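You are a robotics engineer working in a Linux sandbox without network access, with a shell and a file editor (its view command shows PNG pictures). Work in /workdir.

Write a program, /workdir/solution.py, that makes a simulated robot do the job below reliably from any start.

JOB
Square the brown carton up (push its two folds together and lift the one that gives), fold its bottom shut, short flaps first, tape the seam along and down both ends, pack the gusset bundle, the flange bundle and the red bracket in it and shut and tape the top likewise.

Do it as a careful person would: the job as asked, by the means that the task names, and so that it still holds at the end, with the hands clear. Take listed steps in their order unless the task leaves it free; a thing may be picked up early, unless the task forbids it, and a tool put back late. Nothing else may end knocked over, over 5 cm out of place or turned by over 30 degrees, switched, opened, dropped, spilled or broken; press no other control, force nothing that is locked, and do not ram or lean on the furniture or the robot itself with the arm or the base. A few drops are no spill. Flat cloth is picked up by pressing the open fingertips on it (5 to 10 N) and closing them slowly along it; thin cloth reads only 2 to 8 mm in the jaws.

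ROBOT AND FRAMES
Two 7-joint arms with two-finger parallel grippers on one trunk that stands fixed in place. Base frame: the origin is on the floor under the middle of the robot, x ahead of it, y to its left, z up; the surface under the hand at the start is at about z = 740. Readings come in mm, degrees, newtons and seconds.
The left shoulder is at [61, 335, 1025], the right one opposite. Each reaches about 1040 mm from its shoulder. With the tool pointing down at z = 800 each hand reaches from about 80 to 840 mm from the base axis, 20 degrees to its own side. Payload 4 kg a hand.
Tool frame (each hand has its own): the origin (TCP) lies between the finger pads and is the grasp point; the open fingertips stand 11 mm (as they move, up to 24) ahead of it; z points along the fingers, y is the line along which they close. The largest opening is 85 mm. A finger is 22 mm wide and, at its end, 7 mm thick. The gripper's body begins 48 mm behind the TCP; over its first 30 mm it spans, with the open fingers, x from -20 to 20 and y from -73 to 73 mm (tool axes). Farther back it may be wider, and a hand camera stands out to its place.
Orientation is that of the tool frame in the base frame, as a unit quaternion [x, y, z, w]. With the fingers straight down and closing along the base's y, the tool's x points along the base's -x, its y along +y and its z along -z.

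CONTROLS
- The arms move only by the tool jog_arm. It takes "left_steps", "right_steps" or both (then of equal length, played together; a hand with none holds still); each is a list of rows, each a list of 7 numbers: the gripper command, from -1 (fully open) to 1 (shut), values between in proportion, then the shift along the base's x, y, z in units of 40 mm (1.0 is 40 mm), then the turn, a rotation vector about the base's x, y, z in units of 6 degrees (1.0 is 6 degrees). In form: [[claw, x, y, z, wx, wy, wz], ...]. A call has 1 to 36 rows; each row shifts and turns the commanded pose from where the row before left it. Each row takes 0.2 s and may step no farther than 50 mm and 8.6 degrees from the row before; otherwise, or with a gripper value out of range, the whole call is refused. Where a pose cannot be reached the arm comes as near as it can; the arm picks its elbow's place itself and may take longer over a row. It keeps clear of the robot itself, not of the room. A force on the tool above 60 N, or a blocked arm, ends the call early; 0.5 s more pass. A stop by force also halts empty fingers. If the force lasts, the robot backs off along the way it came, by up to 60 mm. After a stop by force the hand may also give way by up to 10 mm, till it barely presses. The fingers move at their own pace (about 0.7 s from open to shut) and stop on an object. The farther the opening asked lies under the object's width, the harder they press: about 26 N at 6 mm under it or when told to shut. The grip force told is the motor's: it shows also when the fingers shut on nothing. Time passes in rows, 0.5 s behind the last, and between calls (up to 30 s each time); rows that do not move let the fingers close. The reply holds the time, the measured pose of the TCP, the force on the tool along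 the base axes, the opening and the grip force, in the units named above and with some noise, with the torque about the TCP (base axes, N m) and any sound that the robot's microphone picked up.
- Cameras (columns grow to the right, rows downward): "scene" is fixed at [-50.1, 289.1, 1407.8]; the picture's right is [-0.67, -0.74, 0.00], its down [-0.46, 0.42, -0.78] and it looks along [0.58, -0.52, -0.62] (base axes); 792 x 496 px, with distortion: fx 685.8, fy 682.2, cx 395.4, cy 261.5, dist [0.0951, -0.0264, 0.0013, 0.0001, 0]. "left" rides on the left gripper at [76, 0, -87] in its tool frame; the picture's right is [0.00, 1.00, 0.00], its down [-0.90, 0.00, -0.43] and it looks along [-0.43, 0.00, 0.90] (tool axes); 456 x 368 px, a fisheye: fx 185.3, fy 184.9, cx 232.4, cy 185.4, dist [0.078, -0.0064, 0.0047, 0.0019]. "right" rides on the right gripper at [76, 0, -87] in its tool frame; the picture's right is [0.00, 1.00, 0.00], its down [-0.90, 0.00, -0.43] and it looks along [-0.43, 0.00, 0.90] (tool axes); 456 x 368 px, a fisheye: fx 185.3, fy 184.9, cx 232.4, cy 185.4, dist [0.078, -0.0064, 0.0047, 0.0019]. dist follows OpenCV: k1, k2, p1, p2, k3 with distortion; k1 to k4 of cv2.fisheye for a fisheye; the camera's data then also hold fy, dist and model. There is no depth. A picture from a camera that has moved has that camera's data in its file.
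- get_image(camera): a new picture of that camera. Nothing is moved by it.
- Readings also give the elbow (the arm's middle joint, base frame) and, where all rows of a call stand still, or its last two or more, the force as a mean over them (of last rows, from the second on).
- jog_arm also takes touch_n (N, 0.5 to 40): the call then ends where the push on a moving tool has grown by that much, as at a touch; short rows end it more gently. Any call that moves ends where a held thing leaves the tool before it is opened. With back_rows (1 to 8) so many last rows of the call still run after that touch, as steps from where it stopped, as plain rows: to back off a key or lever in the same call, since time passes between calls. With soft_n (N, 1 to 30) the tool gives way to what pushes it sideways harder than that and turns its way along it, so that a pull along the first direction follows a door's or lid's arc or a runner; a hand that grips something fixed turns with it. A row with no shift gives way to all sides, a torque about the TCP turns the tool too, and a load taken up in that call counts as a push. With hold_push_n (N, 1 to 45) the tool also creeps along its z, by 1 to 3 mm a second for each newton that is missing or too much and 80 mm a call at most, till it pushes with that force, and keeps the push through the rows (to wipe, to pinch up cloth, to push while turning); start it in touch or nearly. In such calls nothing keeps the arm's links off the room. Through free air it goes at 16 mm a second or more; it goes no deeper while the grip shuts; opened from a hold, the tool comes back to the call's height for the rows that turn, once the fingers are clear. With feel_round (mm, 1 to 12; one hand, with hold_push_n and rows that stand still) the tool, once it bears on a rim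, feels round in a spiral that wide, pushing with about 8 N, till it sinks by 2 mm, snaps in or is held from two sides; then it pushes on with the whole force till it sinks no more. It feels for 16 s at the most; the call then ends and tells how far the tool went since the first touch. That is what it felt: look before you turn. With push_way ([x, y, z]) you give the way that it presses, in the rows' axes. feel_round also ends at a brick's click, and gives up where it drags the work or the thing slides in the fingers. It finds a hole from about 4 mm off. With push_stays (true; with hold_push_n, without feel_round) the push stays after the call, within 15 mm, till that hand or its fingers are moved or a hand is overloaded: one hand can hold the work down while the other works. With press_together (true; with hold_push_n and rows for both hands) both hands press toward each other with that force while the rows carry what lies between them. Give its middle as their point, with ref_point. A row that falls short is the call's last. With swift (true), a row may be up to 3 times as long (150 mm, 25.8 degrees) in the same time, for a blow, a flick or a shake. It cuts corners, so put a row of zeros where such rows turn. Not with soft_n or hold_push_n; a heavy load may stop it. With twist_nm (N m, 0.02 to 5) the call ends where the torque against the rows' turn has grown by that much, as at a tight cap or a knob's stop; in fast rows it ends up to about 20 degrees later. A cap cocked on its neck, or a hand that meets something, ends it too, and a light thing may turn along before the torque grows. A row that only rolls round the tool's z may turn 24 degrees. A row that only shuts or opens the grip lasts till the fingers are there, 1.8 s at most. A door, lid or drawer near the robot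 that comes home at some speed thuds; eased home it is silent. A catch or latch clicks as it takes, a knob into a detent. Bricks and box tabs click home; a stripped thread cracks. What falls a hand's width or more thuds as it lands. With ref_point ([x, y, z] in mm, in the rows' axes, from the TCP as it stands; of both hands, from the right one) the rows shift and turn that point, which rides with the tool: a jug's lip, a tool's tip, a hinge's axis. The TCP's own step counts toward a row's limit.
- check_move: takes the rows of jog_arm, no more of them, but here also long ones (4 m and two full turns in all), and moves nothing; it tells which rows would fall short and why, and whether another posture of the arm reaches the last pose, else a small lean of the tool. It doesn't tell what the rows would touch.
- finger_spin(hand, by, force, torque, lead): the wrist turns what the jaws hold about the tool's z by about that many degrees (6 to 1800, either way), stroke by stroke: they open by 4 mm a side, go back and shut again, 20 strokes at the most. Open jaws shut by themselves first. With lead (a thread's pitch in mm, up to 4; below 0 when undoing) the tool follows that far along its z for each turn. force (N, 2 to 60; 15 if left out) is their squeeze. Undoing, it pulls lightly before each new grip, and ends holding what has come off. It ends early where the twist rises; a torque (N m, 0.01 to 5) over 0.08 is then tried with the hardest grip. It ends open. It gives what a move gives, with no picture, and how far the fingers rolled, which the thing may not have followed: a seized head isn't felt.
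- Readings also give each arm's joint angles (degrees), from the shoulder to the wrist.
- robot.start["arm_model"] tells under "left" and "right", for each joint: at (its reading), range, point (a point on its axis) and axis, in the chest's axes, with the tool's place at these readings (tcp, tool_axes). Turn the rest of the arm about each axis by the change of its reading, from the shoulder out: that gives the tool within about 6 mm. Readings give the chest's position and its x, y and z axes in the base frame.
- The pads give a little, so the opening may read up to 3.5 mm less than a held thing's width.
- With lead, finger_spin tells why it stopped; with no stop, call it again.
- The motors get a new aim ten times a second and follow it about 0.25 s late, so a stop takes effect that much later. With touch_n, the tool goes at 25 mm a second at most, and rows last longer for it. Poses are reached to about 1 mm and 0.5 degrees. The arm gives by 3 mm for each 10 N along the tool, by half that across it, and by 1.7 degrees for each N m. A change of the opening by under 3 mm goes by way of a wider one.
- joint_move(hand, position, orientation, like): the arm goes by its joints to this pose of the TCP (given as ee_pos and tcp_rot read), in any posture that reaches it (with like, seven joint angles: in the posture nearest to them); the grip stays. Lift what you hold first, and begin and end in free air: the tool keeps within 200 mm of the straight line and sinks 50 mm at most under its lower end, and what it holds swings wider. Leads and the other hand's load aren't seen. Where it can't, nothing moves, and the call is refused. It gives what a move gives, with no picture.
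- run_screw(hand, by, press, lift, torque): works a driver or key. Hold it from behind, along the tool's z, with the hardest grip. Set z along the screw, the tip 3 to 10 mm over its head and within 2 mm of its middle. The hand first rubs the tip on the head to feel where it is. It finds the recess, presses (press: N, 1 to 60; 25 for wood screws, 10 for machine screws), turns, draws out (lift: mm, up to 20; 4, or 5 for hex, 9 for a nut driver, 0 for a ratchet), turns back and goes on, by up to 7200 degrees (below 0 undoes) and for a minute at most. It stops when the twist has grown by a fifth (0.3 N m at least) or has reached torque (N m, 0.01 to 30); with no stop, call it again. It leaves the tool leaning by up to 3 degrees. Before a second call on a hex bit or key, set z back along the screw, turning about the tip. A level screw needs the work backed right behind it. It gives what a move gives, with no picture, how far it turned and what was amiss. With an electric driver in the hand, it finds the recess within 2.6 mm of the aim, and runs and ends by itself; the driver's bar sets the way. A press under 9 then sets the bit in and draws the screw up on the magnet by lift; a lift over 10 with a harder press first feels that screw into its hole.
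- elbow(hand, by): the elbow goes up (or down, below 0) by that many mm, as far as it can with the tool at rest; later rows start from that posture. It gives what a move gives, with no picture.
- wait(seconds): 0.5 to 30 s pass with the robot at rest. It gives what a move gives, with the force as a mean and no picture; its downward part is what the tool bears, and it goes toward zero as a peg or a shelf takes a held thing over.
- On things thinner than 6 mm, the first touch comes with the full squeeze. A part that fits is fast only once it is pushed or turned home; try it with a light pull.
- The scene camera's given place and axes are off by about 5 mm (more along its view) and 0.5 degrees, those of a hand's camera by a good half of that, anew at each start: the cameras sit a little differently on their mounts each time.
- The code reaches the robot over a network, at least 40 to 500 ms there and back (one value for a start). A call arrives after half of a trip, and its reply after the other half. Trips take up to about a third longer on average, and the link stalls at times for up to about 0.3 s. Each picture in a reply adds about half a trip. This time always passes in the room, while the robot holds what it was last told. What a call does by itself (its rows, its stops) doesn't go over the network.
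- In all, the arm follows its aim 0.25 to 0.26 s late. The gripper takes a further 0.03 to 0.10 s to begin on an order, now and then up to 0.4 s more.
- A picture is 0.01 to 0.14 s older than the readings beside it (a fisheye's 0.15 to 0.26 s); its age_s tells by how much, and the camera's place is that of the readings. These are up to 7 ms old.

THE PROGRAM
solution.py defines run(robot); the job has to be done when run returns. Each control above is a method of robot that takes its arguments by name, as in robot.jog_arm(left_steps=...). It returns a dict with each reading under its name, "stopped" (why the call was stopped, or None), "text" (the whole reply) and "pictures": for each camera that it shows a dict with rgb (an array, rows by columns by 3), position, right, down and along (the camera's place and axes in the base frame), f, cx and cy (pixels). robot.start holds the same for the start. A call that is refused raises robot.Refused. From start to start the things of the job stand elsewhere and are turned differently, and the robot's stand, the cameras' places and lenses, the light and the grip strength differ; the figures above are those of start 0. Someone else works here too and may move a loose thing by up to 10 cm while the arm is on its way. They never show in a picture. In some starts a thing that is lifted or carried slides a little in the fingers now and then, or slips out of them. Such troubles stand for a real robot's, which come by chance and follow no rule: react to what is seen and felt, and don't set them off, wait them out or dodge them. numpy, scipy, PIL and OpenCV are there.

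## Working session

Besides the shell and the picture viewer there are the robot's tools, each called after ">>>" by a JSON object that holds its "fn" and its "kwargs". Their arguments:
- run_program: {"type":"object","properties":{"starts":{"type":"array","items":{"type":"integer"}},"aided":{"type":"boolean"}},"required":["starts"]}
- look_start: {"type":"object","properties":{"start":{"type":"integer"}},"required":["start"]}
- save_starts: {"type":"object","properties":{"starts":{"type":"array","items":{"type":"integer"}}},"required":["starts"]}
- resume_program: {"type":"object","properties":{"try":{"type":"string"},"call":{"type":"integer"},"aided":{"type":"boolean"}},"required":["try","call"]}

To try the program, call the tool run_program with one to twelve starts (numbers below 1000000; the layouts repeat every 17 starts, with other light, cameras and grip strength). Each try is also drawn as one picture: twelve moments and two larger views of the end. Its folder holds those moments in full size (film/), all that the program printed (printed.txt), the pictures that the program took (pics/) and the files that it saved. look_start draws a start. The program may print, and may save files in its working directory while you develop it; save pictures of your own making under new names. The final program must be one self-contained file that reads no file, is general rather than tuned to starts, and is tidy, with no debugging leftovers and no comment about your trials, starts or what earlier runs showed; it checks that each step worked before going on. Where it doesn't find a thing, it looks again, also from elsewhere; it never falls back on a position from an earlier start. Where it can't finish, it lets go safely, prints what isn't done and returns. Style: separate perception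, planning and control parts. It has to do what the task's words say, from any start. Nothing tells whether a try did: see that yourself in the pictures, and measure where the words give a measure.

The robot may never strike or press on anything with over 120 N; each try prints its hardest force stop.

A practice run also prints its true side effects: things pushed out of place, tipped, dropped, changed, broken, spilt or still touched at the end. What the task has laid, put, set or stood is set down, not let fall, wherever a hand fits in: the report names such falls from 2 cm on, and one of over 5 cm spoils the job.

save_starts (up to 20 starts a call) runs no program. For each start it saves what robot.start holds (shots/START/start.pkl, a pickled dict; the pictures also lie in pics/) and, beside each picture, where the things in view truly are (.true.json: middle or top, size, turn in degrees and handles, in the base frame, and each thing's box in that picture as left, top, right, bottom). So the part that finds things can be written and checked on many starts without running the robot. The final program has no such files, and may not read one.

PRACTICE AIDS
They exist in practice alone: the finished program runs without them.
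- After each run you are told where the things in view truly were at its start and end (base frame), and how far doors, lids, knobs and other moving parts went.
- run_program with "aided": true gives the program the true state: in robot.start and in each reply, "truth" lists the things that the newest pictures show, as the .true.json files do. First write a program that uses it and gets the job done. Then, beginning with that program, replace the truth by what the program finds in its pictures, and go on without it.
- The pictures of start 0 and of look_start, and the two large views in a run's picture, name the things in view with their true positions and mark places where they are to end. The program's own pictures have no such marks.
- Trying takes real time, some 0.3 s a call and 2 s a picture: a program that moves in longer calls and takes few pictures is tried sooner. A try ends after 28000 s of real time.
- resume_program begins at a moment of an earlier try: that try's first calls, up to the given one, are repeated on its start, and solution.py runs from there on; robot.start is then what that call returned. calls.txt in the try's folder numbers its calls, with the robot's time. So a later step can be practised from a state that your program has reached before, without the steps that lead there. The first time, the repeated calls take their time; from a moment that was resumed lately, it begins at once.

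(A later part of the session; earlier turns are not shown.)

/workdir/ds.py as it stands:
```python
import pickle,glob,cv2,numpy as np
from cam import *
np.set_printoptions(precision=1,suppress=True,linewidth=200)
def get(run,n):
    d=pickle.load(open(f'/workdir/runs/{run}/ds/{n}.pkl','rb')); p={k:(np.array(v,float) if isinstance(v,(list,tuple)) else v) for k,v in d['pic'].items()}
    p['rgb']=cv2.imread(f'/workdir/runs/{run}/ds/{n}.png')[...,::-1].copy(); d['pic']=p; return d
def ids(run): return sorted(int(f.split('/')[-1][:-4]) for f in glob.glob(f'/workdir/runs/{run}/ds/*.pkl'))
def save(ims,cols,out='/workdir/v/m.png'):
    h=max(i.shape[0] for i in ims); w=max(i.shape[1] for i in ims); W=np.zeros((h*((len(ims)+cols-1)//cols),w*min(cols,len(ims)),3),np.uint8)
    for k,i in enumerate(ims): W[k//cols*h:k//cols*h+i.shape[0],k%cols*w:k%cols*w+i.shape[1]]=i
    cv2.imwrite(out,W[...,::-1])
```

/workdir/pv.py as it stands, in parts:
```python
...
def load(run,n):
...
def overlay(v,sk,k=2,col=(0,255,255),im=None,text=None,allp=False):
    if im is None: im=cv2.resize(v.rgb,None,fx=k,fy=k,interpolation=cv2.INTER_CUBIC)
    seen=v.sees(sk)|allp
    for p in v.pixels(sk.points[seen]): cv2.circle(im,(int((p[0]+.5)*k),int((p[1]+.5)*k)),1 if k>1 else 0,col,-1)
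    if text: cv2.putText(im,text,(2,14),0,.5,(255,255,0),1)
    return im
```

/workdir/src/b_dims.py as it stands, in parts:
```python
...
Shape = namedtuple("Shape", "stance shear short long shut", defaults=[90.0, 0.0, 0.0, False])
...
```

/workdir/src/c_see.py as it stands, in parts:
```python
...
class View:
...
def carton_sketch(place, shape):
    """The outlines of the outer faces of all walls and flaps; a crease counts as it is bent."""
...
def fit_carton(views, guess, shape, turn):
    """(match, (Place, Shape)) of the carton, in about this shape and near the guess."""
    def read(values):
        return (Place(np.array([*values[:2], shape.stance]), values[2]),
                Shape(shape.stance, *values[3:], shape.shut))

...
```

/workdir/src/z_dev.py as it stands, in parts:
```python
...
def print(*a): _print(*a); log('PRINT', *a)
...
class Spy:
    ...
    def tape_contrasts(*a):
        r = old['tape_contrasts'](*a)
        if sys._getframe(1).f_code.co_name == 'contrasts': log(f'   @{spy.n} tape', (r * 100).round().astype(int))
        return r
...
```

```bash
cd /workdir; cat src/f_control.py src/z_dev.py; cat t.py build.sh sm.sh show.sh pv.py
```

```text
# =============================================================================================
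# Control
# =============================================================================================
ROW_TIME, ROW_SHIFT, ROW_TURN, MOST_ROWS = 0.2, 40.0, 6.0, 36


class Arms:
    """Turns hand paths into robot calls and keeps track of where the hands were told to be."""

    def __init__(self, robot):
        self.robot = robot
        self.reading = robot.start
        self.model = {hand: ArmModel(robot.start, hand) for hand in HANDS}
        self.aim = {hand: self.pose(hand)._replace(gap=FULL_GAP) for hand in HANDS}
        self.mount_error = {hand: mount_error(robot.start["pictures"][hand], self.pose(hand))
                            for hand in HANDS}
        self.heard = ""
        self.emptied_over = {}      # the point of the bench over which each hand last lost its load

    # ---- readings
    def pose(self, hand):
        return Pose(np.array(self.reading[hand + "_ee_pos"]),
                    Rotation.from_quat(self.reading[hand + "_tcp_rot"]).as_matrix(), self.gap(hand))

    def force(self, hand):
        return np.array(self.reading[hand + "_force"])

    def joints(self, hand):
        return np.array(self.reading[hand + "_joint angles"])

    def gap(self, hand):
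        return self.reading[hand + "_opening"]

    def squeeze(self, hand):
        return self.reading[hand + "_gripper_force"]

    def holds(self, hand):
        return self.gap(hand) > 12 and self.squeeze(hand) > 4

    def view(self, hand):
        picture = self.robot.get_image(camera=hand)["pictures"][hand]
        return View(picture, self.pose(hand), self.mount_error[hand])

    def note(self, reading):
        loaded = [hand for hand in HANDS if self.holds(hand)]
        self.reading = reading
        self.heard += " " + str(reading.get("heard") or "")
        for hand in loaded:
            if not self.holds(hand):
                self.emptied_over[hand] = np.array([*self.pose(hand).p[:2], BENCH])

    def wait(self, seconds):
        self.note(self.robot.wait(seconds=seconds))

    def take_aim_from_readings(self, *hands):
        for hand in hands:
            self.aim[hand] = self.pose(hand)._replace(gap=self.aim[hand].gap)

    # ---- motion
    def rows(self, paths, speed, turn, rest):
        """Rows that play the hands' paths together, and the aims that they end at."""
        aim, rows = {hand: self.aim[hand] for hand in paths}, {hand: [] for hand in paths}
        for goals in zip(*paths.values()):
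            steps = {hand: (goal.p - aim[hand].p, turn_between(aim[hand].R, goal.R))
                     for hand, goal in zip(paths, goals)}
            time = max(max(np.linalg.norm(shift) / speed, np.linalg.norm(spin) / turn)
                       for shift, spin in steps.values())
            count = max(1, int(np.ceil(time / ROW_TIME - 1e-6)))
            for hand, goal in zip(paths, goals):
                aim[hand] = goal._replace(gap=aim[hand].gap if goal.gap is None else goal.gap)
                shift, spin = steps[hand]
                row = [1 - 2 * aim[hand].gap / FULL_GAP,
                       *(shift / count / ROW_SHIFT), *(spin / count / ROW_TURN)]
                rows[hand] += [[float(v) for v in row]] * count
        for hand in paths:
            rows[hand] += [rows[hand][-1][:1] + [0.0] * 6] * rest
        return rows, aim

    def move(self, paths, speed=100, turn=25, rest=3, **options):
        """Play paths {hand: pose or poses}. Returns why the robot stopped early, or None."""
        paths = {hand: [path] if isinstance(path, Pose) else path for hand, path in paths.items()}
        rows, aim = self.rows(paths, speed, turn, rest)
        for first in range(0, len(next(iter(rows.values()))), MOST_ROWS):
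            steps = {hand + "_steps": rows[hand][first:first + MOST_ROWS] for hand in rows}
            self.note(self.robot.jog_arm(**steps, **options))
            if self.reading["stopped"]:
                break
        self.aim.update(aim)
        if self.reading["stopped"]:
            self.take_aim_from_readings(*HANDS)
        elif "out of reach" in self.reading["text"]:
            self.take_aim_from_readings(*paths)
            return "out of reach"
        return self.reading["stopped"]

    def play(self, paths, **options):
        """Play paths that must run to their end."""
        stop = self.move(paths, **options)
        if stop:
            raise Trouble(f"a hand was stopped ({stop})")

    def fly(self, goals, speed=220, turn=40, rest=3):
        flights = {hand: self.model[hand].flight(self.joints(hand), self.aim[hand], goal)
                   for hand, goal in goals.items()}
        count = max(map(len, flights.values()))
        return self.move({hand: resampled(self.aim[hand], flight, count)
                          for hand, flight in flights.items()}, speed, turn, rest)

    def go(self, goals, **options):
        """Take hands through free air to {hand: pose}, and make sure that they get there."""
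        for _ in range(4):
            stop = self.fly(goals, **options)
            if stop and "limit" in stop:
                raise Trouble(f"a hand met something on its way ({stop})")
            off = [hand for hand, goal in goals.items()
                   if np.linalg.norm(self.pose(hand).p - goal.p) > 4
                   or np.linalg.norm(turn_between(self.pose(hand).R, goal.R)) > 1.2]
            if not off:
                return
            self.take_aim_from_readings(*off)
        raise Trouble(f"the {off[0]} hand cannot get to where it is needed")

    def descend(self, goals):
        """Move into a narrow place, ready to stop at anything that is in the way."""
        if self.move(goals, touch_n=9):
            raise Trouble("something is in the way of the fingers")

    def grip(self, hand, gap, rest=4):
        self.move({hand: self.aim[hand]._replace(gap=gap)}, rest=rest)

    def rise(self, *hands):
        """Lift hands to where they pass over everything on the bench."""
        goals = {hand: self.model[hand].raised(self.aim[hand]) for hand in hands
                 if self.aim[hand].p[2] < CLEAR_HEIGHT - 20}
        if goals:
            self.move(goals, speed=220, rest=0)

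    def prepare(self, paths):
        """Take hands over the top to the first of {hand: poses}, in postures that suit them all."""
        self.rise(*paths)
        highs = {hand: self.model[hand].raised(path[0]) for hand, path in paths.items()}
        for hand, path in paths.items():
            model, q, aim = self.model[hand], self.joints(hand), self.aim[hand]
            room = model.ease(q, [aim, *model.flight(q, aim, highs[hand]), *path])
            if room < 10:
                posture, best = model.best_posture([highs[hand], *path])
                if best > room + 2:
                    self.change_posture(hand, highs[hand], posture)
        firsts = {hand: path[0] for hand, path in paths.items()}
        if any(np.linalg.norm(highs[hand].p - firsts[hand].p) > 1 for hand in paths):
            self.fly(highs, rest=0)
        self.go(firsts)

    def swing_elbow(self, hand, swivel):
        posture = self.model[hand].posture(self.aim[hand], swivel)
        if np.abs(posture - self.joints(hand)).max() > 10:
            self.change_posture(hand, self.aim[hand], posture)

    def change_posture(self, hand, pose, like):
        try:
            self.note(self.robot.joint_move(
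                hand=hand, position=pose.p.tolist(), like=like.tolist(),
                orientation=Rotation.from_matrix(pose.R).as_quat().tolist()))
        except self.robot.Refused:
            return
        self.aim[hand] = pose._replace(gap=self.aim[hand].gap)
        if self.reading["stopped"]:
            self.take_aim_from_readings(*HANDS)


class Roller:
    """Runs the roller of the held gun over the carton.

    The robot keeps up the push by itself. Each roll goes on from where the last one ended, so
    what the hand creeps for that carries over and makes up for errors in what was seen.
    """

    def __init__(self, arms, carton, hold, roll):
        self.arms, self.carton, self.hold, self.roll = arms, carton, hold, roll
        self.weight = arms.force("right")

    def glide(self, *rolls, rest=3, **options):
        drift = self.arms.aim["right"].p - hand_for_roll(self.carton, self.roll, self.hold).p
        path = []
        for goal in rolls:
            count = int(abs(goal.pitch - self.roll.pitch) / 3) + 1
            path += [hand_for_roll(self.carton,
                                   Roll(*(a + k * (b - a) for a, b in zip(self.roll, goal))),
                                   self.hold) for k in np.linspace(0, 1, count + 1)[1:]]
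            self.roll = goal
        self.arms.play({"right": [shifted(pose, drift) for pose in path]},
                       speed=30, turn=14, rest=rest, **options)

    def press(self, *rolls):
        """Roll on through these, pushing as each says."""
        for roll in rolls:
            wanted, normal = np.linalg.norm(roll.push), self.carton.R @ unit(roll.push)
            for _ in range(3):
                self.glide(roll, rest=5, push_way=(-normal).tolist(), hold_push_n=float(wanted))
                if (self.arms.force("right") - self.weight) @ normal > 0.7 * wanted:
                    break


def resampled(start, path, count):
    """The path from `start` as `count` evenly spread poses."""
    poses = [start] + path
    marks = np.linspace(0, len(path), count + 1)[1:]
    firsts = np.minimum(marks.astype(int), len(path) - 1)
    return [between(poses[i], poses[i + 1], mark - i) for i, mark in zip(firsts, marks)]




# ======================================= DEV ==================================================
import pickle, os, glob, sys, traceback, time
np.set_printoptions(precision=1, suppress=True, linewidth=200)
_LOG = open('log.txt', 'a')
def log(*a): _LOG.write(" ".join(map(str, a)) + "\n"); _LOG.flush()
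_print = print
def print(*a): _print(*a); log('PRINT', *a)
def _pack(v):
    if isinstance(v, tuple): return ('T', type(v).__name__, tuple(v))
    if isinstance(v, dict): return ('D', [(_pack(k), _pack(x)) for k, x in v.items()])
    return ('V', v)
def _unpack(v):
    return globals()[v[1]](*v[2]) if v[0] == 'T' else {_unpack(k): _unpack(x) for k, x in v[1]} if v[0] == 'D' else v[1]
class Spy:
    def __init__(s, robot, n=0):
        s.r = robot; s.Refused = robot.Refused; s.start = dict(robot.start); s.n = n; s.T = {}; s.job = None; s.fresh = {}; s.tag = ''
        s.truth(s.start); os.makedirs('st', exist_ok=True); os.makedirs('ds', exist_ok=True)
    def truth(s, r):
        if r.get('truth'): s.fresh = {t['name'].replace('brown carton ', ''): t for t in r['truth']}; s.T.update(s.fresh)
    def save(s):
        j = s.job
        if j: pickle.dump((_pack({k: v for k, v in vars(j.arms).items() if k in ('aim', 'mount_error', 'emptied_over')}), _pack({k: v for k, v in vars(j).items() if k not in ("arms", "steps")})), open(f'st/{s.n}.pkl', 'wb'))
    def __getattr__(s, name):
        def call(**kw):
            s.save()
            try: r = getattr(s.r, name)(**kw)
            except s.Refused as e: log('REFUSED', name, e); raise
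            s.n += 1; s.truth(r)
            names = []; f = sys._getframe(1)
            while f:
                if (hasattr(_Job, f.f_code.co_name) and f.f_code.co_name not in ('attempt', 'perform')) or f.f_code.co_name == 'press': names.append(f.f_code.co_name)
                f = f.f_back
            s.tag = '<'.join(names[:2])
            if name == 'get_image':
                h = kw['camera']; pic = dict(r['pictures'][h]); rgb = pic.pop('rgb'); cv2.imwrite(f'ds/{s.n}.png', np.ascontiguousarray(rgb[..., ::-1])); j = s.job
                pickle.dump(dict(pic=pic, camera=h, tag='<'.join(names), truth=s.fresh, hand=tuple(j.arms.pose(h)), error=j.arms.mount_error[h],
                                 carton=tuple(j.carton), shape=j.shape and tuple(j.shape)), open(f'ds/{s.n}.pkl', 'wb'))
                return r
            hs = [h for h in HANDS if h + '_steps' in kw or kw.get('hand') == h] or HANDS
            msg = f"[{s.n}] {s.tag}{'' if name=='jog_arm' else ' '+name} {r['t']:.0f}s"
            for h in hs: msg += f" | {h[0]} {np.array(r[h+'_ee_pos']).round().astype(int)} F{np.array(r[h+'_force'])} g{r[h+'_opening']:.0f}/{r[h+'_gripper_force']:.0f} q{np.array(r[h+'_joint angles']).round().astype(int)}"
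            head = ' / '.join(l for l in r['text'].split('\n') if l and not l.startswith(('t: ', 'left_', 'right_', 'chest', 'truth', 'left joints', 'right joints', 'stops so far')))[:130]
            log(' '.join(msg.split()).replace('[ ', '['), ('!! ' + head) if head else '')
            return r
        return call
def true_carton(T, guess):
    P = lambda k, f='centre': np.array(T[k][f], float)
    shear = next((v for v in (T.get('left wall', {}).get('now'), T.get('right wall', {}).get('now'), 180 - T['back wall']['now'] if 'back wall' in T else None) if v is not None), None)
    if 'brown carton' not in T: return None
    b = T['brown carton']; yaw = nearest_turn(b['yaw'], guess.yaw, 180)
    if b['tilt'] < 45: return Place(np.array([*b['centre'][:2], BENCH]), yaw), Shape(LYING, 2.0 if shear is None else shear)
    z = b['centre'][2]; end = 'bottom' if z > 830 else 'top'
    sh = 90.0 if shear is None else shear
    if end == 'top': sh = 180 - sh
    o = P('brown carton') + (heading(yaw + 90) * 77 + heading(yaw) * 75 * cos(sh)) * (1 if end == 'bottom' else -1)
    if 'left wall' in T and 'right wall' in T: o = (P('left wall') + P('right wall')) / 2
    ang = lambda ks: (lambda v: float(np.mean(v)) if v else None)([T[f'{k} {end} flap']['now'] for k in ks if f'{k} {end} flap' in T])
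    s, l = ang(('left', 'right')), ang(('front', 'back')); st = INVERTED if end == 'bottom' else UPRIGHT
    return Place(np.array([*o[:2], st]), yaw), Shape(st, sh, 90.0 if s is None else s, 0.0 if l is None else l, bool(l and l > 80))
def true_hold(g, hand):
    o = hand.R.T @ (np.array(g['centre']) - hand.p); h = hand.R.T @ (np.array(g['handles'][0]) - hand.p); d = o - h
    b = np.degrees(np.arctan2(d[2], d[0])); p = -gun_hold(b, 0, 0).R @ o
    return b, p
def _pl(p): return p and f'{p.origin.round().astype(int)} {p.yaw:.1f}'
def watch(spy):
    G = globals(); old = {k: G[k] for k in ('sure_of', 'find_carton', 'find_gun', 'find_hold', 'find_good', 'area_packed', 'tape_contrasts')}; S = []
    def sure_of(fits, least): S.append([round(float(f[0]), 2) for f in sorted(fits, key=lambda f: -f[0])[:2]]); return old['sure_of'](fits, least)
    def err(p, q): return f' ERR {q.local(p.origin).round().astype(int)} {nearest_turn(p.yaw - q.yaw, 0, 180):.1f}' if p else f' TRUE {_pl(q)}'
    def thing(name): g = spy.fresh.get(name); return g and Place(np.array(g['centre'], float), g['yaw'])
    def find_carton(views, guess, shapes, *a):
        S.clear(); r = old['find_carton'](views, guess, shapes, *a); t = true_carton(spy.fresh, r[0] if r else guess)
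        log(f'   @{spy.n} carton', S, r and _pl(r[0]), r and np.round(r[1][1:]).astype(int), (err(r and r[0], t[0]) + f' {np.round(t[1][1:4]).astype(int)}') if t else ''); return r
    def find_gun(view):
        S.clear(); r = old['find_gun'](view); t = thing('red tape gun'); log(f'   @{spy.n} gun', S, _pl(r), err(r, t) + f" tilt {spy.fresh['red tape gun']['tilt']}" if t else ''); return r
    def find_hold(view):
        S.clear(); r = old['find_hold'](view); g = spy.fresh.get('red tape gun')
        log(f'   @{spy.n} hold', S, r and (round(float(slant_of(r)), 1), r.p), ('TRUE %.1f %s' % true_hold(g, view.hand)) if g else ''); return r
    def find_good(good, *a):
        S.clear(); r = old['find_good'](good, *a); t = thing(good.name); log(f'   @{spy.n} {good.name}', S, _pl(r), err(r, t) + f" tilt {spy.fresh[good.name]['tilt']}" if t else ''); return r
    def area_packed(*a): r = old['area_packed'](*a); log(f'   @{spy.n} area', a[0], round(r)); return r
    def tape_contrasts(*a):
        r = old['tape_contrasts'](*a)
        if sys._getframe(1).f_code.co_name == 'contrasts': log(f'   @{spy.n} tape', (r * 100).round().astype(int))
        return r
    G.update({k: v for k, v in locals().items() if k in old})
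_Job = Job
def drive(robot, src=None, n=0, first=0, last=99):
    """Run steps first..last, optionally resuming from call n of run src."""
    spy = Spy(robot, n)
    if src:
        S = pickle.load(open('/workdir/shots/0/start.pkl', 'rb')); spy.start.setdefault('arm_model', S['arm_model']); spy.start['pictures'] = S['pictures']
        globals()['mount_error'] = lambda *a: np.zeros(3)
    job = _Job(spy); spy.job = job; watch(spy); log('mount', job.arms.mount_error)
    if src:
        a, j = pickle.load(open(glob.glob(f'/workdir/runs/{src}/st/{n}.pkl')[0], 'rb'))
        vars(job.arms).update(_unpack(a)); vars(job).update(_unpack(j))
    steps = job.steps()
    def wrap(i, step):
        def go():
            log(f'=== step {i} {step.name} from call {spy.n}'); step.act()
        return step._replace(act=go)
    job.steps = lambda: [wrap(i, s) for i, s in enumerate(steps) if first <= i <= last]
    class J(_Job):
        def __new__(cls, robot): return job
    globals()['Job'] = J
    try: _run(spy)
    except Exception: log(traceback.format_exc()); raise
    finally: spy.save(); globals()['Job'] = _Job
_run = run
def run(robot): drive(robot)
#!/bin/bash
# build.sh [test file]: final program without an argument, else with the dev tail and the test
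cd /workdir
cat src/[a-y]_*.py > solution.py
if [ -n "$1" ]; then cat src/z_dev.py "$1" >> solution.py; fi
python3 -m py_compile solution.py
#!/bin/bash
# sm.sh run-prefix...: steps, stops and prints only
for r in "$@"; do for d in /workdir/runs/${r}*; do echo "## $(basename $d)"; grep -E "^===|!!|PRINT|REFUSED|Error|File" $d/log.txt | grep -v "heard: rip$" | sed -E 's/ q\[[^]]*\]//g' | cut -c1-${W:-210}; done; done
show () 
{ 
    sed -E 's/ q\[[^]]*\]//g; s/<lay_tape//; s/; the commanded.*//' runs/$1/log.txt | awk -v a=$2 -v b=$3 'match($0,/^\[([0-9]+)\]/){n=substr($0,2,RLENGTH-2)+0} n>=a && n<=b' | cut -c1-${4:-140}
}
"""dev helpers for perception"""
import sys,glob,time,pickle,json; sys.path.insert(0,'/workdir')
exec(''.join(open(f).read() for f in sorted(glob.glob('/workdir/src/[a-e]_*.py'))))
import ds
from ds import get,ids,save
RUNS=['055_start0','055_start1','055_start7','055_start8','055_start9','055_start14']
def hand_of(r,h): return Pose(np.array(r[h+'_ee_pos']),Rotation.from_quat(r[h+'_tcp_rot']).as_matrix(),r[h+'_opening'])
import re,functools
@functools.lru_cache(None)
def mount(run,h):
    s=int(run.split('start')[1]); st=pickle.load(open(f'/workdir/shots/{s}/start.pkl','rb')); p=st['pictures'][h]; H=hand_of(st,h)
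    C=np.array([p[k] for k in ('right','down','along')]); return C@(H.p-p['position']), C@H.R
@functools.lru_cache(None)
def merr(s,h):
    try: C=pickle.load(open('/tmp/merr.pkl','rb'))
    except Exception: C={}
    if (s,h) not in C:
        st=pickle.load(open(f'/workdir/shots/{s}/start.pkl','rb')); C[s,h]=mount_error(st['pictures'][h],hand_of(st,h)); pickle.dump(C,open('/tmp/merr.pkl','wb'))
    return C[s,h]
def ortho(v,place,xr,yr,z,res):
    xs=np.arange(xr[0],xr[1],res); ys=np.arange(yr[0],yr[1],res)
    P=place.origin+Z*z+xs[None,:,None]*place.along-ys[:,None,None]*place.across
    uv=v.pixels(P).astype(np.float32); return cv2.remap(v.rgb,uv[...,0],uv[...,1],cv2.INTER_CUBIC)
def load(run,n):
    d=get(run,n); h=d['camera']; p=d['pic']
    if d.get('hand'): hand=Pose(*d['hand'])
    else:
        gap=85
        for l in open(f'/workdir/runs/{run}/log.txt'):
            m=re.match(r'\[(\d+)\]',l)
            if m and int(m[1])>n: break
            m=re.search(r'\| '+h[0]+r' \[[^|]*? g(-?\d+)/',l)
            if m: gap=int(m[1])
        o,R=mount(run,h); C=np.array([p[k] for k in ('right','down','along')]); hand=Pose(p['position']+C.T@o,C.T@R,gap)
    v=View(p,hand,d['error'] if 'error' in d else merr(int(run.split('start')[1]),h)); v.rgb=p['rgb']; v.d=d; v.T=d['truth']; v.guess=Place(*d['carton']); return v
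def shot(s,h):
    st=pickle.load(open(f'/workdir/shots/{s}/start.pkl','rb')); v=View(st['pictures'][h],hand_of(st,h),merr(s,h)); v.rgb=np.array(st['pictures'][h]['rgb'])
    T={}
    for f in glob.glob(f'/workdir/shots/{s}/pics/*.true.json'):
        j=json.load(open(f))
        for t in (j if isinstance(j,list) else j['things']): T[t['name'].replace('brown carton ','')]=t
    return v,T
def true_carton(T, guess):
    P = lambda k, f='centre': np.array(T[k][f], float)
    shear = next((v for v in (T.get('left wall', {}).get('now'), T.get('right wall', {}).get('now'), 180 - T['back wall']['now'] if 'back wall' in T else None) if v is not None), None)
    if 'brown carton' not in T: return None
    b = T['brown carton']; yaw = nearest_turn(b['yaw'], guess.yaw, 180)
    if b['tilt'] < 45: return Place(np.array([*b['centre'][:2], BENCH]), yaw), Shape(LYING, 2.0 if shear is None else shear)
    z = b['centre'][2]; end = 'bottom' if z > 830 else 'top'
    sh=90.0 if shear is None else shear
    if end=='top': sh=180-sh
    o = P('brown carton') + (heading(yaw + 90) * 77 + heading(yaw)*75*cos(sh)) * (1 if end == 'bottom' else -1)
    if 'left wall' in T and 'right wall' in T: o = (P('left wall') + P('right wall')) / 2
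    ang = lambda ks: (lambda v: float(np.mean(v)) if v else None)([T[f'{k} {end} flap']['now'] for k in ks if f'{k} {end} flap' in T])
    s, l = ang(('left', 'right')), ang(('front', 'back')); st=INVERTED if end=='bottom' else UPRIGHT
    return Place(np.array([*o[:2],st]), yaw), Shape(st, sh, 90.0 if s is None else s, 0.0 if l is None else l, bool(l and l>80))
def overlay(v,sk,k=2,col=(0,255,255),im=None,text=None,allp=False):
    if im is None: im=cv2.resize(v.rgb,None,fx=k,fy=k,interpolation=cv2.INTER_CUBIC)
    seen=v.sees(sk)|allp
    for p in v.pixels(sk.points[seen]): cv2.circle(im,(int((p[0]+.5)*k),int((p[1]+.5)*k)),1 if k>1 else 0,col,-1)
    if text: cv2.putText(im,text,(2,14),0,.5,(255,255,0),1)
    return im
```

```bash
cd /workdir; for s in 37 41; do echo "### $s"; grep -nE "^===|@|PRINT" runs/058_start$s/log.txt | cut -c1-190 | head -48; done
```

```text
### 37
2:=== step 0 square the carton up from call 0
5:   @3 carton [[0.89]] [ 409 -132  740] -111.8 [2 0 0 0]  ERR [-3  0  0] 0.2 [2 0 0]
8:   @7 carton [[0.94]] [ 408 -132  740] -111.3 [2 0 0 0]  ERR [-2 -1  0] 0.7 [2 0 0]
19:   @18 carton [[0.92]] [ 353 -276  740] -111.8 [81  0  0  0]  ERR [-1  0  0] 0.2 [81  0  0]
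20:=== step 1 stand it bottom up from call 18
25:   @24 carton [[0.96]] [ 352 -276  740] -111.5 [81  0  0  0]  ERR [ 0 -1  0] 0.5 [81  0  0]
36:   @35 carton [[0.91]] [ 451 -194  864] -90.1 [89  1  1  0]  ERR [-2  1  0] -0.1 [90  0  0]
37:=== step 2 fold the short bottom flaps from call 35
40:   @39 carton [[0.93]] [ 449 -196  864] -89.8 [89  3  1  0]  ERR [0 0 0] 0.2 [90  0  0]
49:   @48 carton [[0.95]] [ 450 -191  864] -90.5 [ 88 100   1   0]  ERR [-2  1  0] 0.5 [88 97  0]
50:=== step 3 fold the long bottom flaps from call 48
52:   @51 carton [[0.89]] [ 448 -193  864] -90.9 [87 99  1  0]  ERR [ 0 -1  0] 0.1 [88 97  0]
60:   @59 carton [[0.85]] [ 447 -192  864] -90.7 [88 84 55  0]  ERR [-1  0  0] 0.3 [88 97 53]
61:=== step 4 tape the bottom from call 59
65:   @64 carton [[0.96]] [ 447 -193  864] -90.3 [87 84 55  0]  ERR [0 0 0] 0.7 [88 97 53]
75:   @74 gun [[0.98]] [ 471 -515  769] -4.7  ERR [1 1 0] 0.3 tilt 0
80:   @79 gun [[1.0]] [ 471 -514  769] -4.9  ERR [1 2 0] 0.1 tilt 0
88:   @87 hold [[0.96, 0.96]] (50.5, array([-53.9, -17.5,  -1.2])) TRUE 49.0 [-54.2 -17.2   3.2]
90:   @89 carton [[0.81]] [ 426 -219  864] -141.2 [90 71 55  0]  ERR [-2 -1  0] -0.2 [90 97 53]
96:   @95 hold [[0.98, 0.98]] (49.7, array([-54.7, -17.5,   0.7])) TRUE 49.2 [-54.7 -17.3   3.1]
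137:   @136 hold [[0.98, 0.98]] (49.2, array([-55.1, -17.5,   1.5])) TRUE 48.9 [-54.6 -16.7   2.6]
144:   @143 gun [[1.0]] [ 465 -513  769] -5.4  ERR [0 1 0] -0.4 tilt 0
148:   @147 carton [[0.88]] [ 432 -215  864] -141.1 [88 90 90  1]  ERR [-2 -1  0] -0.1 [89 98 91]
149:   @148 tape [27 25 21 15 11 20 21  5  5  6  8  0  0  0  0  0  0]
153:   @153 carton [[]] None None  TRUE [ 430 -218  864] -141.0 [89 98 91]
156:   @156 carton [[0.88]] [ 432 -215  864] -140.9 [87 90 90  1]  ERR [-3 -1  0] 0.1 [89 98 91]
160:   @161 carton [[]] None None  TRUE [ 430 -218  864] -141.0 [89 98 91]
163:   @164 carton [[0.87]] [ 432 -215  864] -140.9 [87 90 90  1]  ERR [-3 -1  0] 0.1 [89 98 91]
166:   @168 carton [[]] None None  TRUE [ 430 -218  864] -141.0 [89 98 91]
169:   @171 carton [[0.87]] [ 432 -216  864] -140.8 [87 90 90  1]  ERR [-3  0  0] 0.2 [89 98 91]
170:PRINT Trying to tape the bottom: the carton does not stay where it was seen.
171:PRINT Not yet done: tape the bottom.
172:=== step 4 tape the bottom from call 171
175:   @174 gun [[0.98]] [ 466 -513  769] -5.2  ERR [1 1 0] -0.2 tilt 0
179:   @178 gun [[1.0]] [ 465 -513  769] -5.4  ERR [0 1 0] -0.4 tilt 0
186:   @185 hold [[0.96, 0.96]] (43.2, array([-53.9, -17.5,  -5.1])) TRUE 42.5 [-54.4 -17.7  -1.4]
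188:   @187 carton [[0.87]] [ 432 -216  864] -140.9 [87 90 90  1]  ERR [-3  0  0] 0.1 [89 98 91]
194:   @193 hold [[0.97, 0.97]] (42.9, array([-54.4, -17.5,  -3.9])) TRUE 42.2 [-54.7 -17.   -1.7]
231:   @230 hold [[0.97, 0.97]] (42.8, array([-54.2, -17.5,  -4.1])) TRUE 42.5 [-54.4 -17.   -1.4]
238:   @237 gun [[1.0]] [ 462 -512  769] -5.7  ERR [1 1 0] -0.7 tilt 0
242:   @241 carton [[0.9]] [ 435 -215  864] -141.0 [89 90 90  1]  ERR [-1 -1  0] 0.0 [89 98 91]
243:   @242 tape [27 25 21 15 13 21 17  5  5  6  9  0  0  0  0  0  0]
247:   @247 carton [[]] None None  TRUE [ 435 -216  864] -141.0 [89 98 91]
250:   @250 carton [[0.88]] [ 435 -215  864] -140.9 [89 90 90  1]  ERR [-1 -1  0] 0.1 [89 98 91]
254:   @255 carton [[]] None None  TRUE [ 435 -216  864] -141.0 [89 98 91]
257:   @258 carton [[0.87]] [ 435 -216  864] -140.9 [89 90 90  1]  ERR [-1 -1  0] 0.1 [89 98 91]
260:   @262 carton [[]] None None  TRUE [ 435 -216  864] -141.0 [89 98 91]
263:   @265 carton [[0.88]] [ 435 -215  864] -140.9 [89 90 90  1]  ERR [-1 -1  0] 0.1 [89 98 91]
### 41
2:=== step 0 square the carton up from call 0
6:   @4 carton [[0.85]] [493 -78 740] -65.6 [2 0 0 0]  ERR [-1  0  0] 0.4 [2 0 0]
9:   @8 carton [[0.95]] [493 -79 740] -65.4 [2 0 0 0]  ERR [0 0 0] 0.6 [2 0 0]
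19:   @18 carton [[0.9]] [ 553 -212  740] -65.7 [77  0  0  0]  ERR [-8  0  0] 0.3 [80  0  0]
20:=== step 1 stand it bottom up from call 18
24:   @23 carton [[0.95]] [ 556 -218  740] -65.5 [80  0  0  0] 
35:   @34 carton [[0.86]] [ 451 -196  864] -90.0 [90  0  1  0]  ERR [0 1 0] -0.0 [89  0  0]
36:=== step 2 fold the short bottom flaps from call 34
39:   @38 carton [[0.94]] [ 451 -196  864] -89.8 [89  4  2  0]  ERR [0 1 0] 0.2 [89  0  0]
49:   @48 carton [[0.92]] [ 449 -195  864] -90.0 [88 98  0  0]  ERR [0 0 0] -0.0 [88 97  0]
50:=== step 3 fold the long bottom flaps from call 48
52:   @51 carton [[0.89]] [ 450 -195  864] -89.9 [88 97  2  0]  ERR [0 0 0] 0.1 [88 97  0]
60:   @59 carton [[0.81]] [ 448 -196  864] -90.0 [88 77 56  0]  ERR [ 0 -2  0] -0.0 [88 97 53]
61:=== step 4 tape the bottom from call 59
65:   @64 carton [[0.96]] [ 450 -196  864] -89.8 [88 77 56  0]  ERR [0 0 0] 0.2 [88 97 53]
75:   @74 gun [[1.0]] [ 568 -507  769] 21.8  ERR [-1  0  0] -0.2 tilt 0
78:   @77 gun [[0.94]] [ 570 -510  769] 25.8  ERR [ 0 -3  0] 3.8 tilt 0
85:   @84 hold [[0.97, 0.9]] (45.7, array([-55.9, -17.5,   2.8])) TRUE 46.6 [-55.7 -18.    1. ]
87:   @86 carton [[0.8]] [ 424 -223  864] -141.1 [90 69 55  0] 
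94:   @93 hold [[0.97, 0.97]] (45.4, array([-56.8, -17.5,   2.8])) TRUE 46.3 [-55.6 -17.7   0.6]
133:   @132 hold [[0.98, 0.98]] (45.1, array([-56. , -17.5,   3.3])) TRUE 45.8 [-55.8 -17.7   0.7]
140:   @139 gun [[0.99]] [ 565 -513  769] 25.3  ERR [-2  0  0] -0.7 tilt 0
144:   @143 carton [[0.9]] [ 425 -222  864] -140.6 [90 90 90  1]  ERR [ 1 -1  0] -0.6 [90 97 91]
145:   @144 tape [27 23 18 14 13 19 20  8  8 10 13  0  0  0  0  0  0]
149:   @149 carton [[]] None None  TRUE [ 426 -222  864] -140.0 [90 97 91]
152:   @152 carton [[0.89]] [ 425 -222  864] -140.6 [90 90 90  1]  ERR [ 1 -1  0] -0.6 [90 97 91]
155:   @156 carton [[]] None None  TRUE [ 426 -222  864] -140.0 [90 97 91]
158:   @159 carton [[0.89]] [ 425 -222  864] -140.6 [90 90 90  1]  ERR [ 1 -1  0] -0.6 [90 97 91]
161:   @163 carton [[]] None None  TRUE [ 426 -222  864] -140.0 [90 97 91]
164:   @166 carton [[0.89]] [ 425 -222  864] -140.7 [90 90 90  1]  ERR [ 1 -1  0] -0.7 [90 97 91]
165:PRINT Trying to tape the bottom: the carton does not stay where it was seen.
166:PRINT Not yet done: tape the bottom.
167:=== step 4 tape the bottom from call 166
170:   @169 gun [[0.99]] [ 565 -511  769] 25.6  ERR [-1  1  0] -0.4 tilt 0
173:   @172 gun [[0.99]] [ 565 -513  769] 25.4  ERR [-2  0  0] -0.6 tilt 0
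180:   @179 hold [[0.98, 0.98]] (44.5, array([-56. , -17.5,   1.5])) TRUE 44.6 [-55.7 -17.2   0.1]
182:   @181 carton [[0.89]] [ 426 -223  864] -140.5 [89 90 90  1]  ERR [1 1 0] -0.5 [90 97 91]
189:   @188 hold [[0.97, 0.82]] (43.9, array([-57.3, -17.5,   2.2])) TRUE 44.9 [-56.  -17.5  -0.3]
227:   @226 hold [[0.97, 0.8]] (43.2, array([-57.4, -17.5,   4.1])) TRUE 44.6 [-56.2 -16.8  -0.3]
234:   @233 gun [[0.99]] [ 559 -518  769] 24.8  ERR [-1  0  0] -0.2 tilt 0
238:   @237 carton [[0.88]] [ 426 -222  864] -140.3 [90 90 90  1]  ERR [ 1 -1  0] -0.3 [90 97 91]
239:   @238 tape [27 22 17 13 14 19 20  8  8 10 13  0  0  0  0  0  0]
243:   @243 carton [[]] None None  TRUE [ 428 -222  864] -140.0 [90 97 91]
246:   @246 carton [[0.88]] [ 426 -222  864] -140.2 [90 90 90  1]  ERR [ 1 -1  0] -0.2 [90 97 91]
249:   @250 carton [[]] None None  TRUE [ 428 -222  864] -140.0 [90 97 91]
252:   @253 carton [[0.87]] [ 426 -222  864] -140.3 [90 90 90  1]  ERR [ 1 -1  0] -0.3 [90 97 91]
255:   @257 carton [[]] None None  TRUE [ 428 -222  864] -140.0 [90 97 91]
258:   @260 carton [[0.88]] [ 426 -222  864] -140.2 [90 90 90  1]  ERR [ 1 -1  0] -0.2 [90 97 91]
```

```bash
cd /workdir; cat > /tmp/a.py <<'E'
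exec(open('/workdir/pv.py').read())
ims=[]
for run,ns in (('058_start37',(152,153)),('058_start41',(148,149))):
    vs=[load(run,n) for n in ns]
    g=vs[0].guess; sh=Shape(*vs[0].d['shape'])
    sc,f=fit_carton(vs,g,sh,30); print(sc,f, (tape_contrasts(vs,f[0])*100).round(), (tape_contrasts(vs,g)*100).round(), g)
    ims.append(np.hstack([overlay(v,carton_sketch(*f)) for v in vs]))
cv2.imwrite('/workdir/v/m.png',np.vstack(ims)[...,::-1])
E
python3 /tmp/a.py
```

```text
0.9669981679664281 (Place(origin=array([ 429.5, -218.1,  864. ]), yaw=np.float64(-140.6182644641075)), Shape(stance=864.0, shear=np.float64(88.94136592151881), short=np.float64(90.0), long=np.float64(90.0), shut=True)) [0. 0. 0. 0. 0. 0. 0. 0. 0. 0. 0. 0. 0. 0. 0. 0. 0.] [0. 0. 0. 0. 0. 0. 0. 0. 0. 0. 0. 0. 0. 0. 0. 0. 0.] Place(origin=array([ 432.1, -215.5,  864. ]), yaw=np.float64(-141.07546376259987))
0.9447371715016462 (Place(origin=array([ 426.9, -222.9,  864. ]), yaw=np.float64(-140.21165505569326)), Shape(stance=864.0, shear=np.float64(89.62165706706307), short=np.float64(90.0), long=np.float64(90.0), shut=True)) [0. 0. 0. 0. 0. 0. 0. 0. 0. 0. 0. 0. 0. 0. 0. 0. 0.] [0. 0. 0. 0. 0. 0. 0. 0. 0. 0. 0. 0. 0. 0. 0. 0. 0.] Place(origin=array([ 425.3, -222.3,  864. ]), yaw=np.float64(-140.6068067810083))
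```

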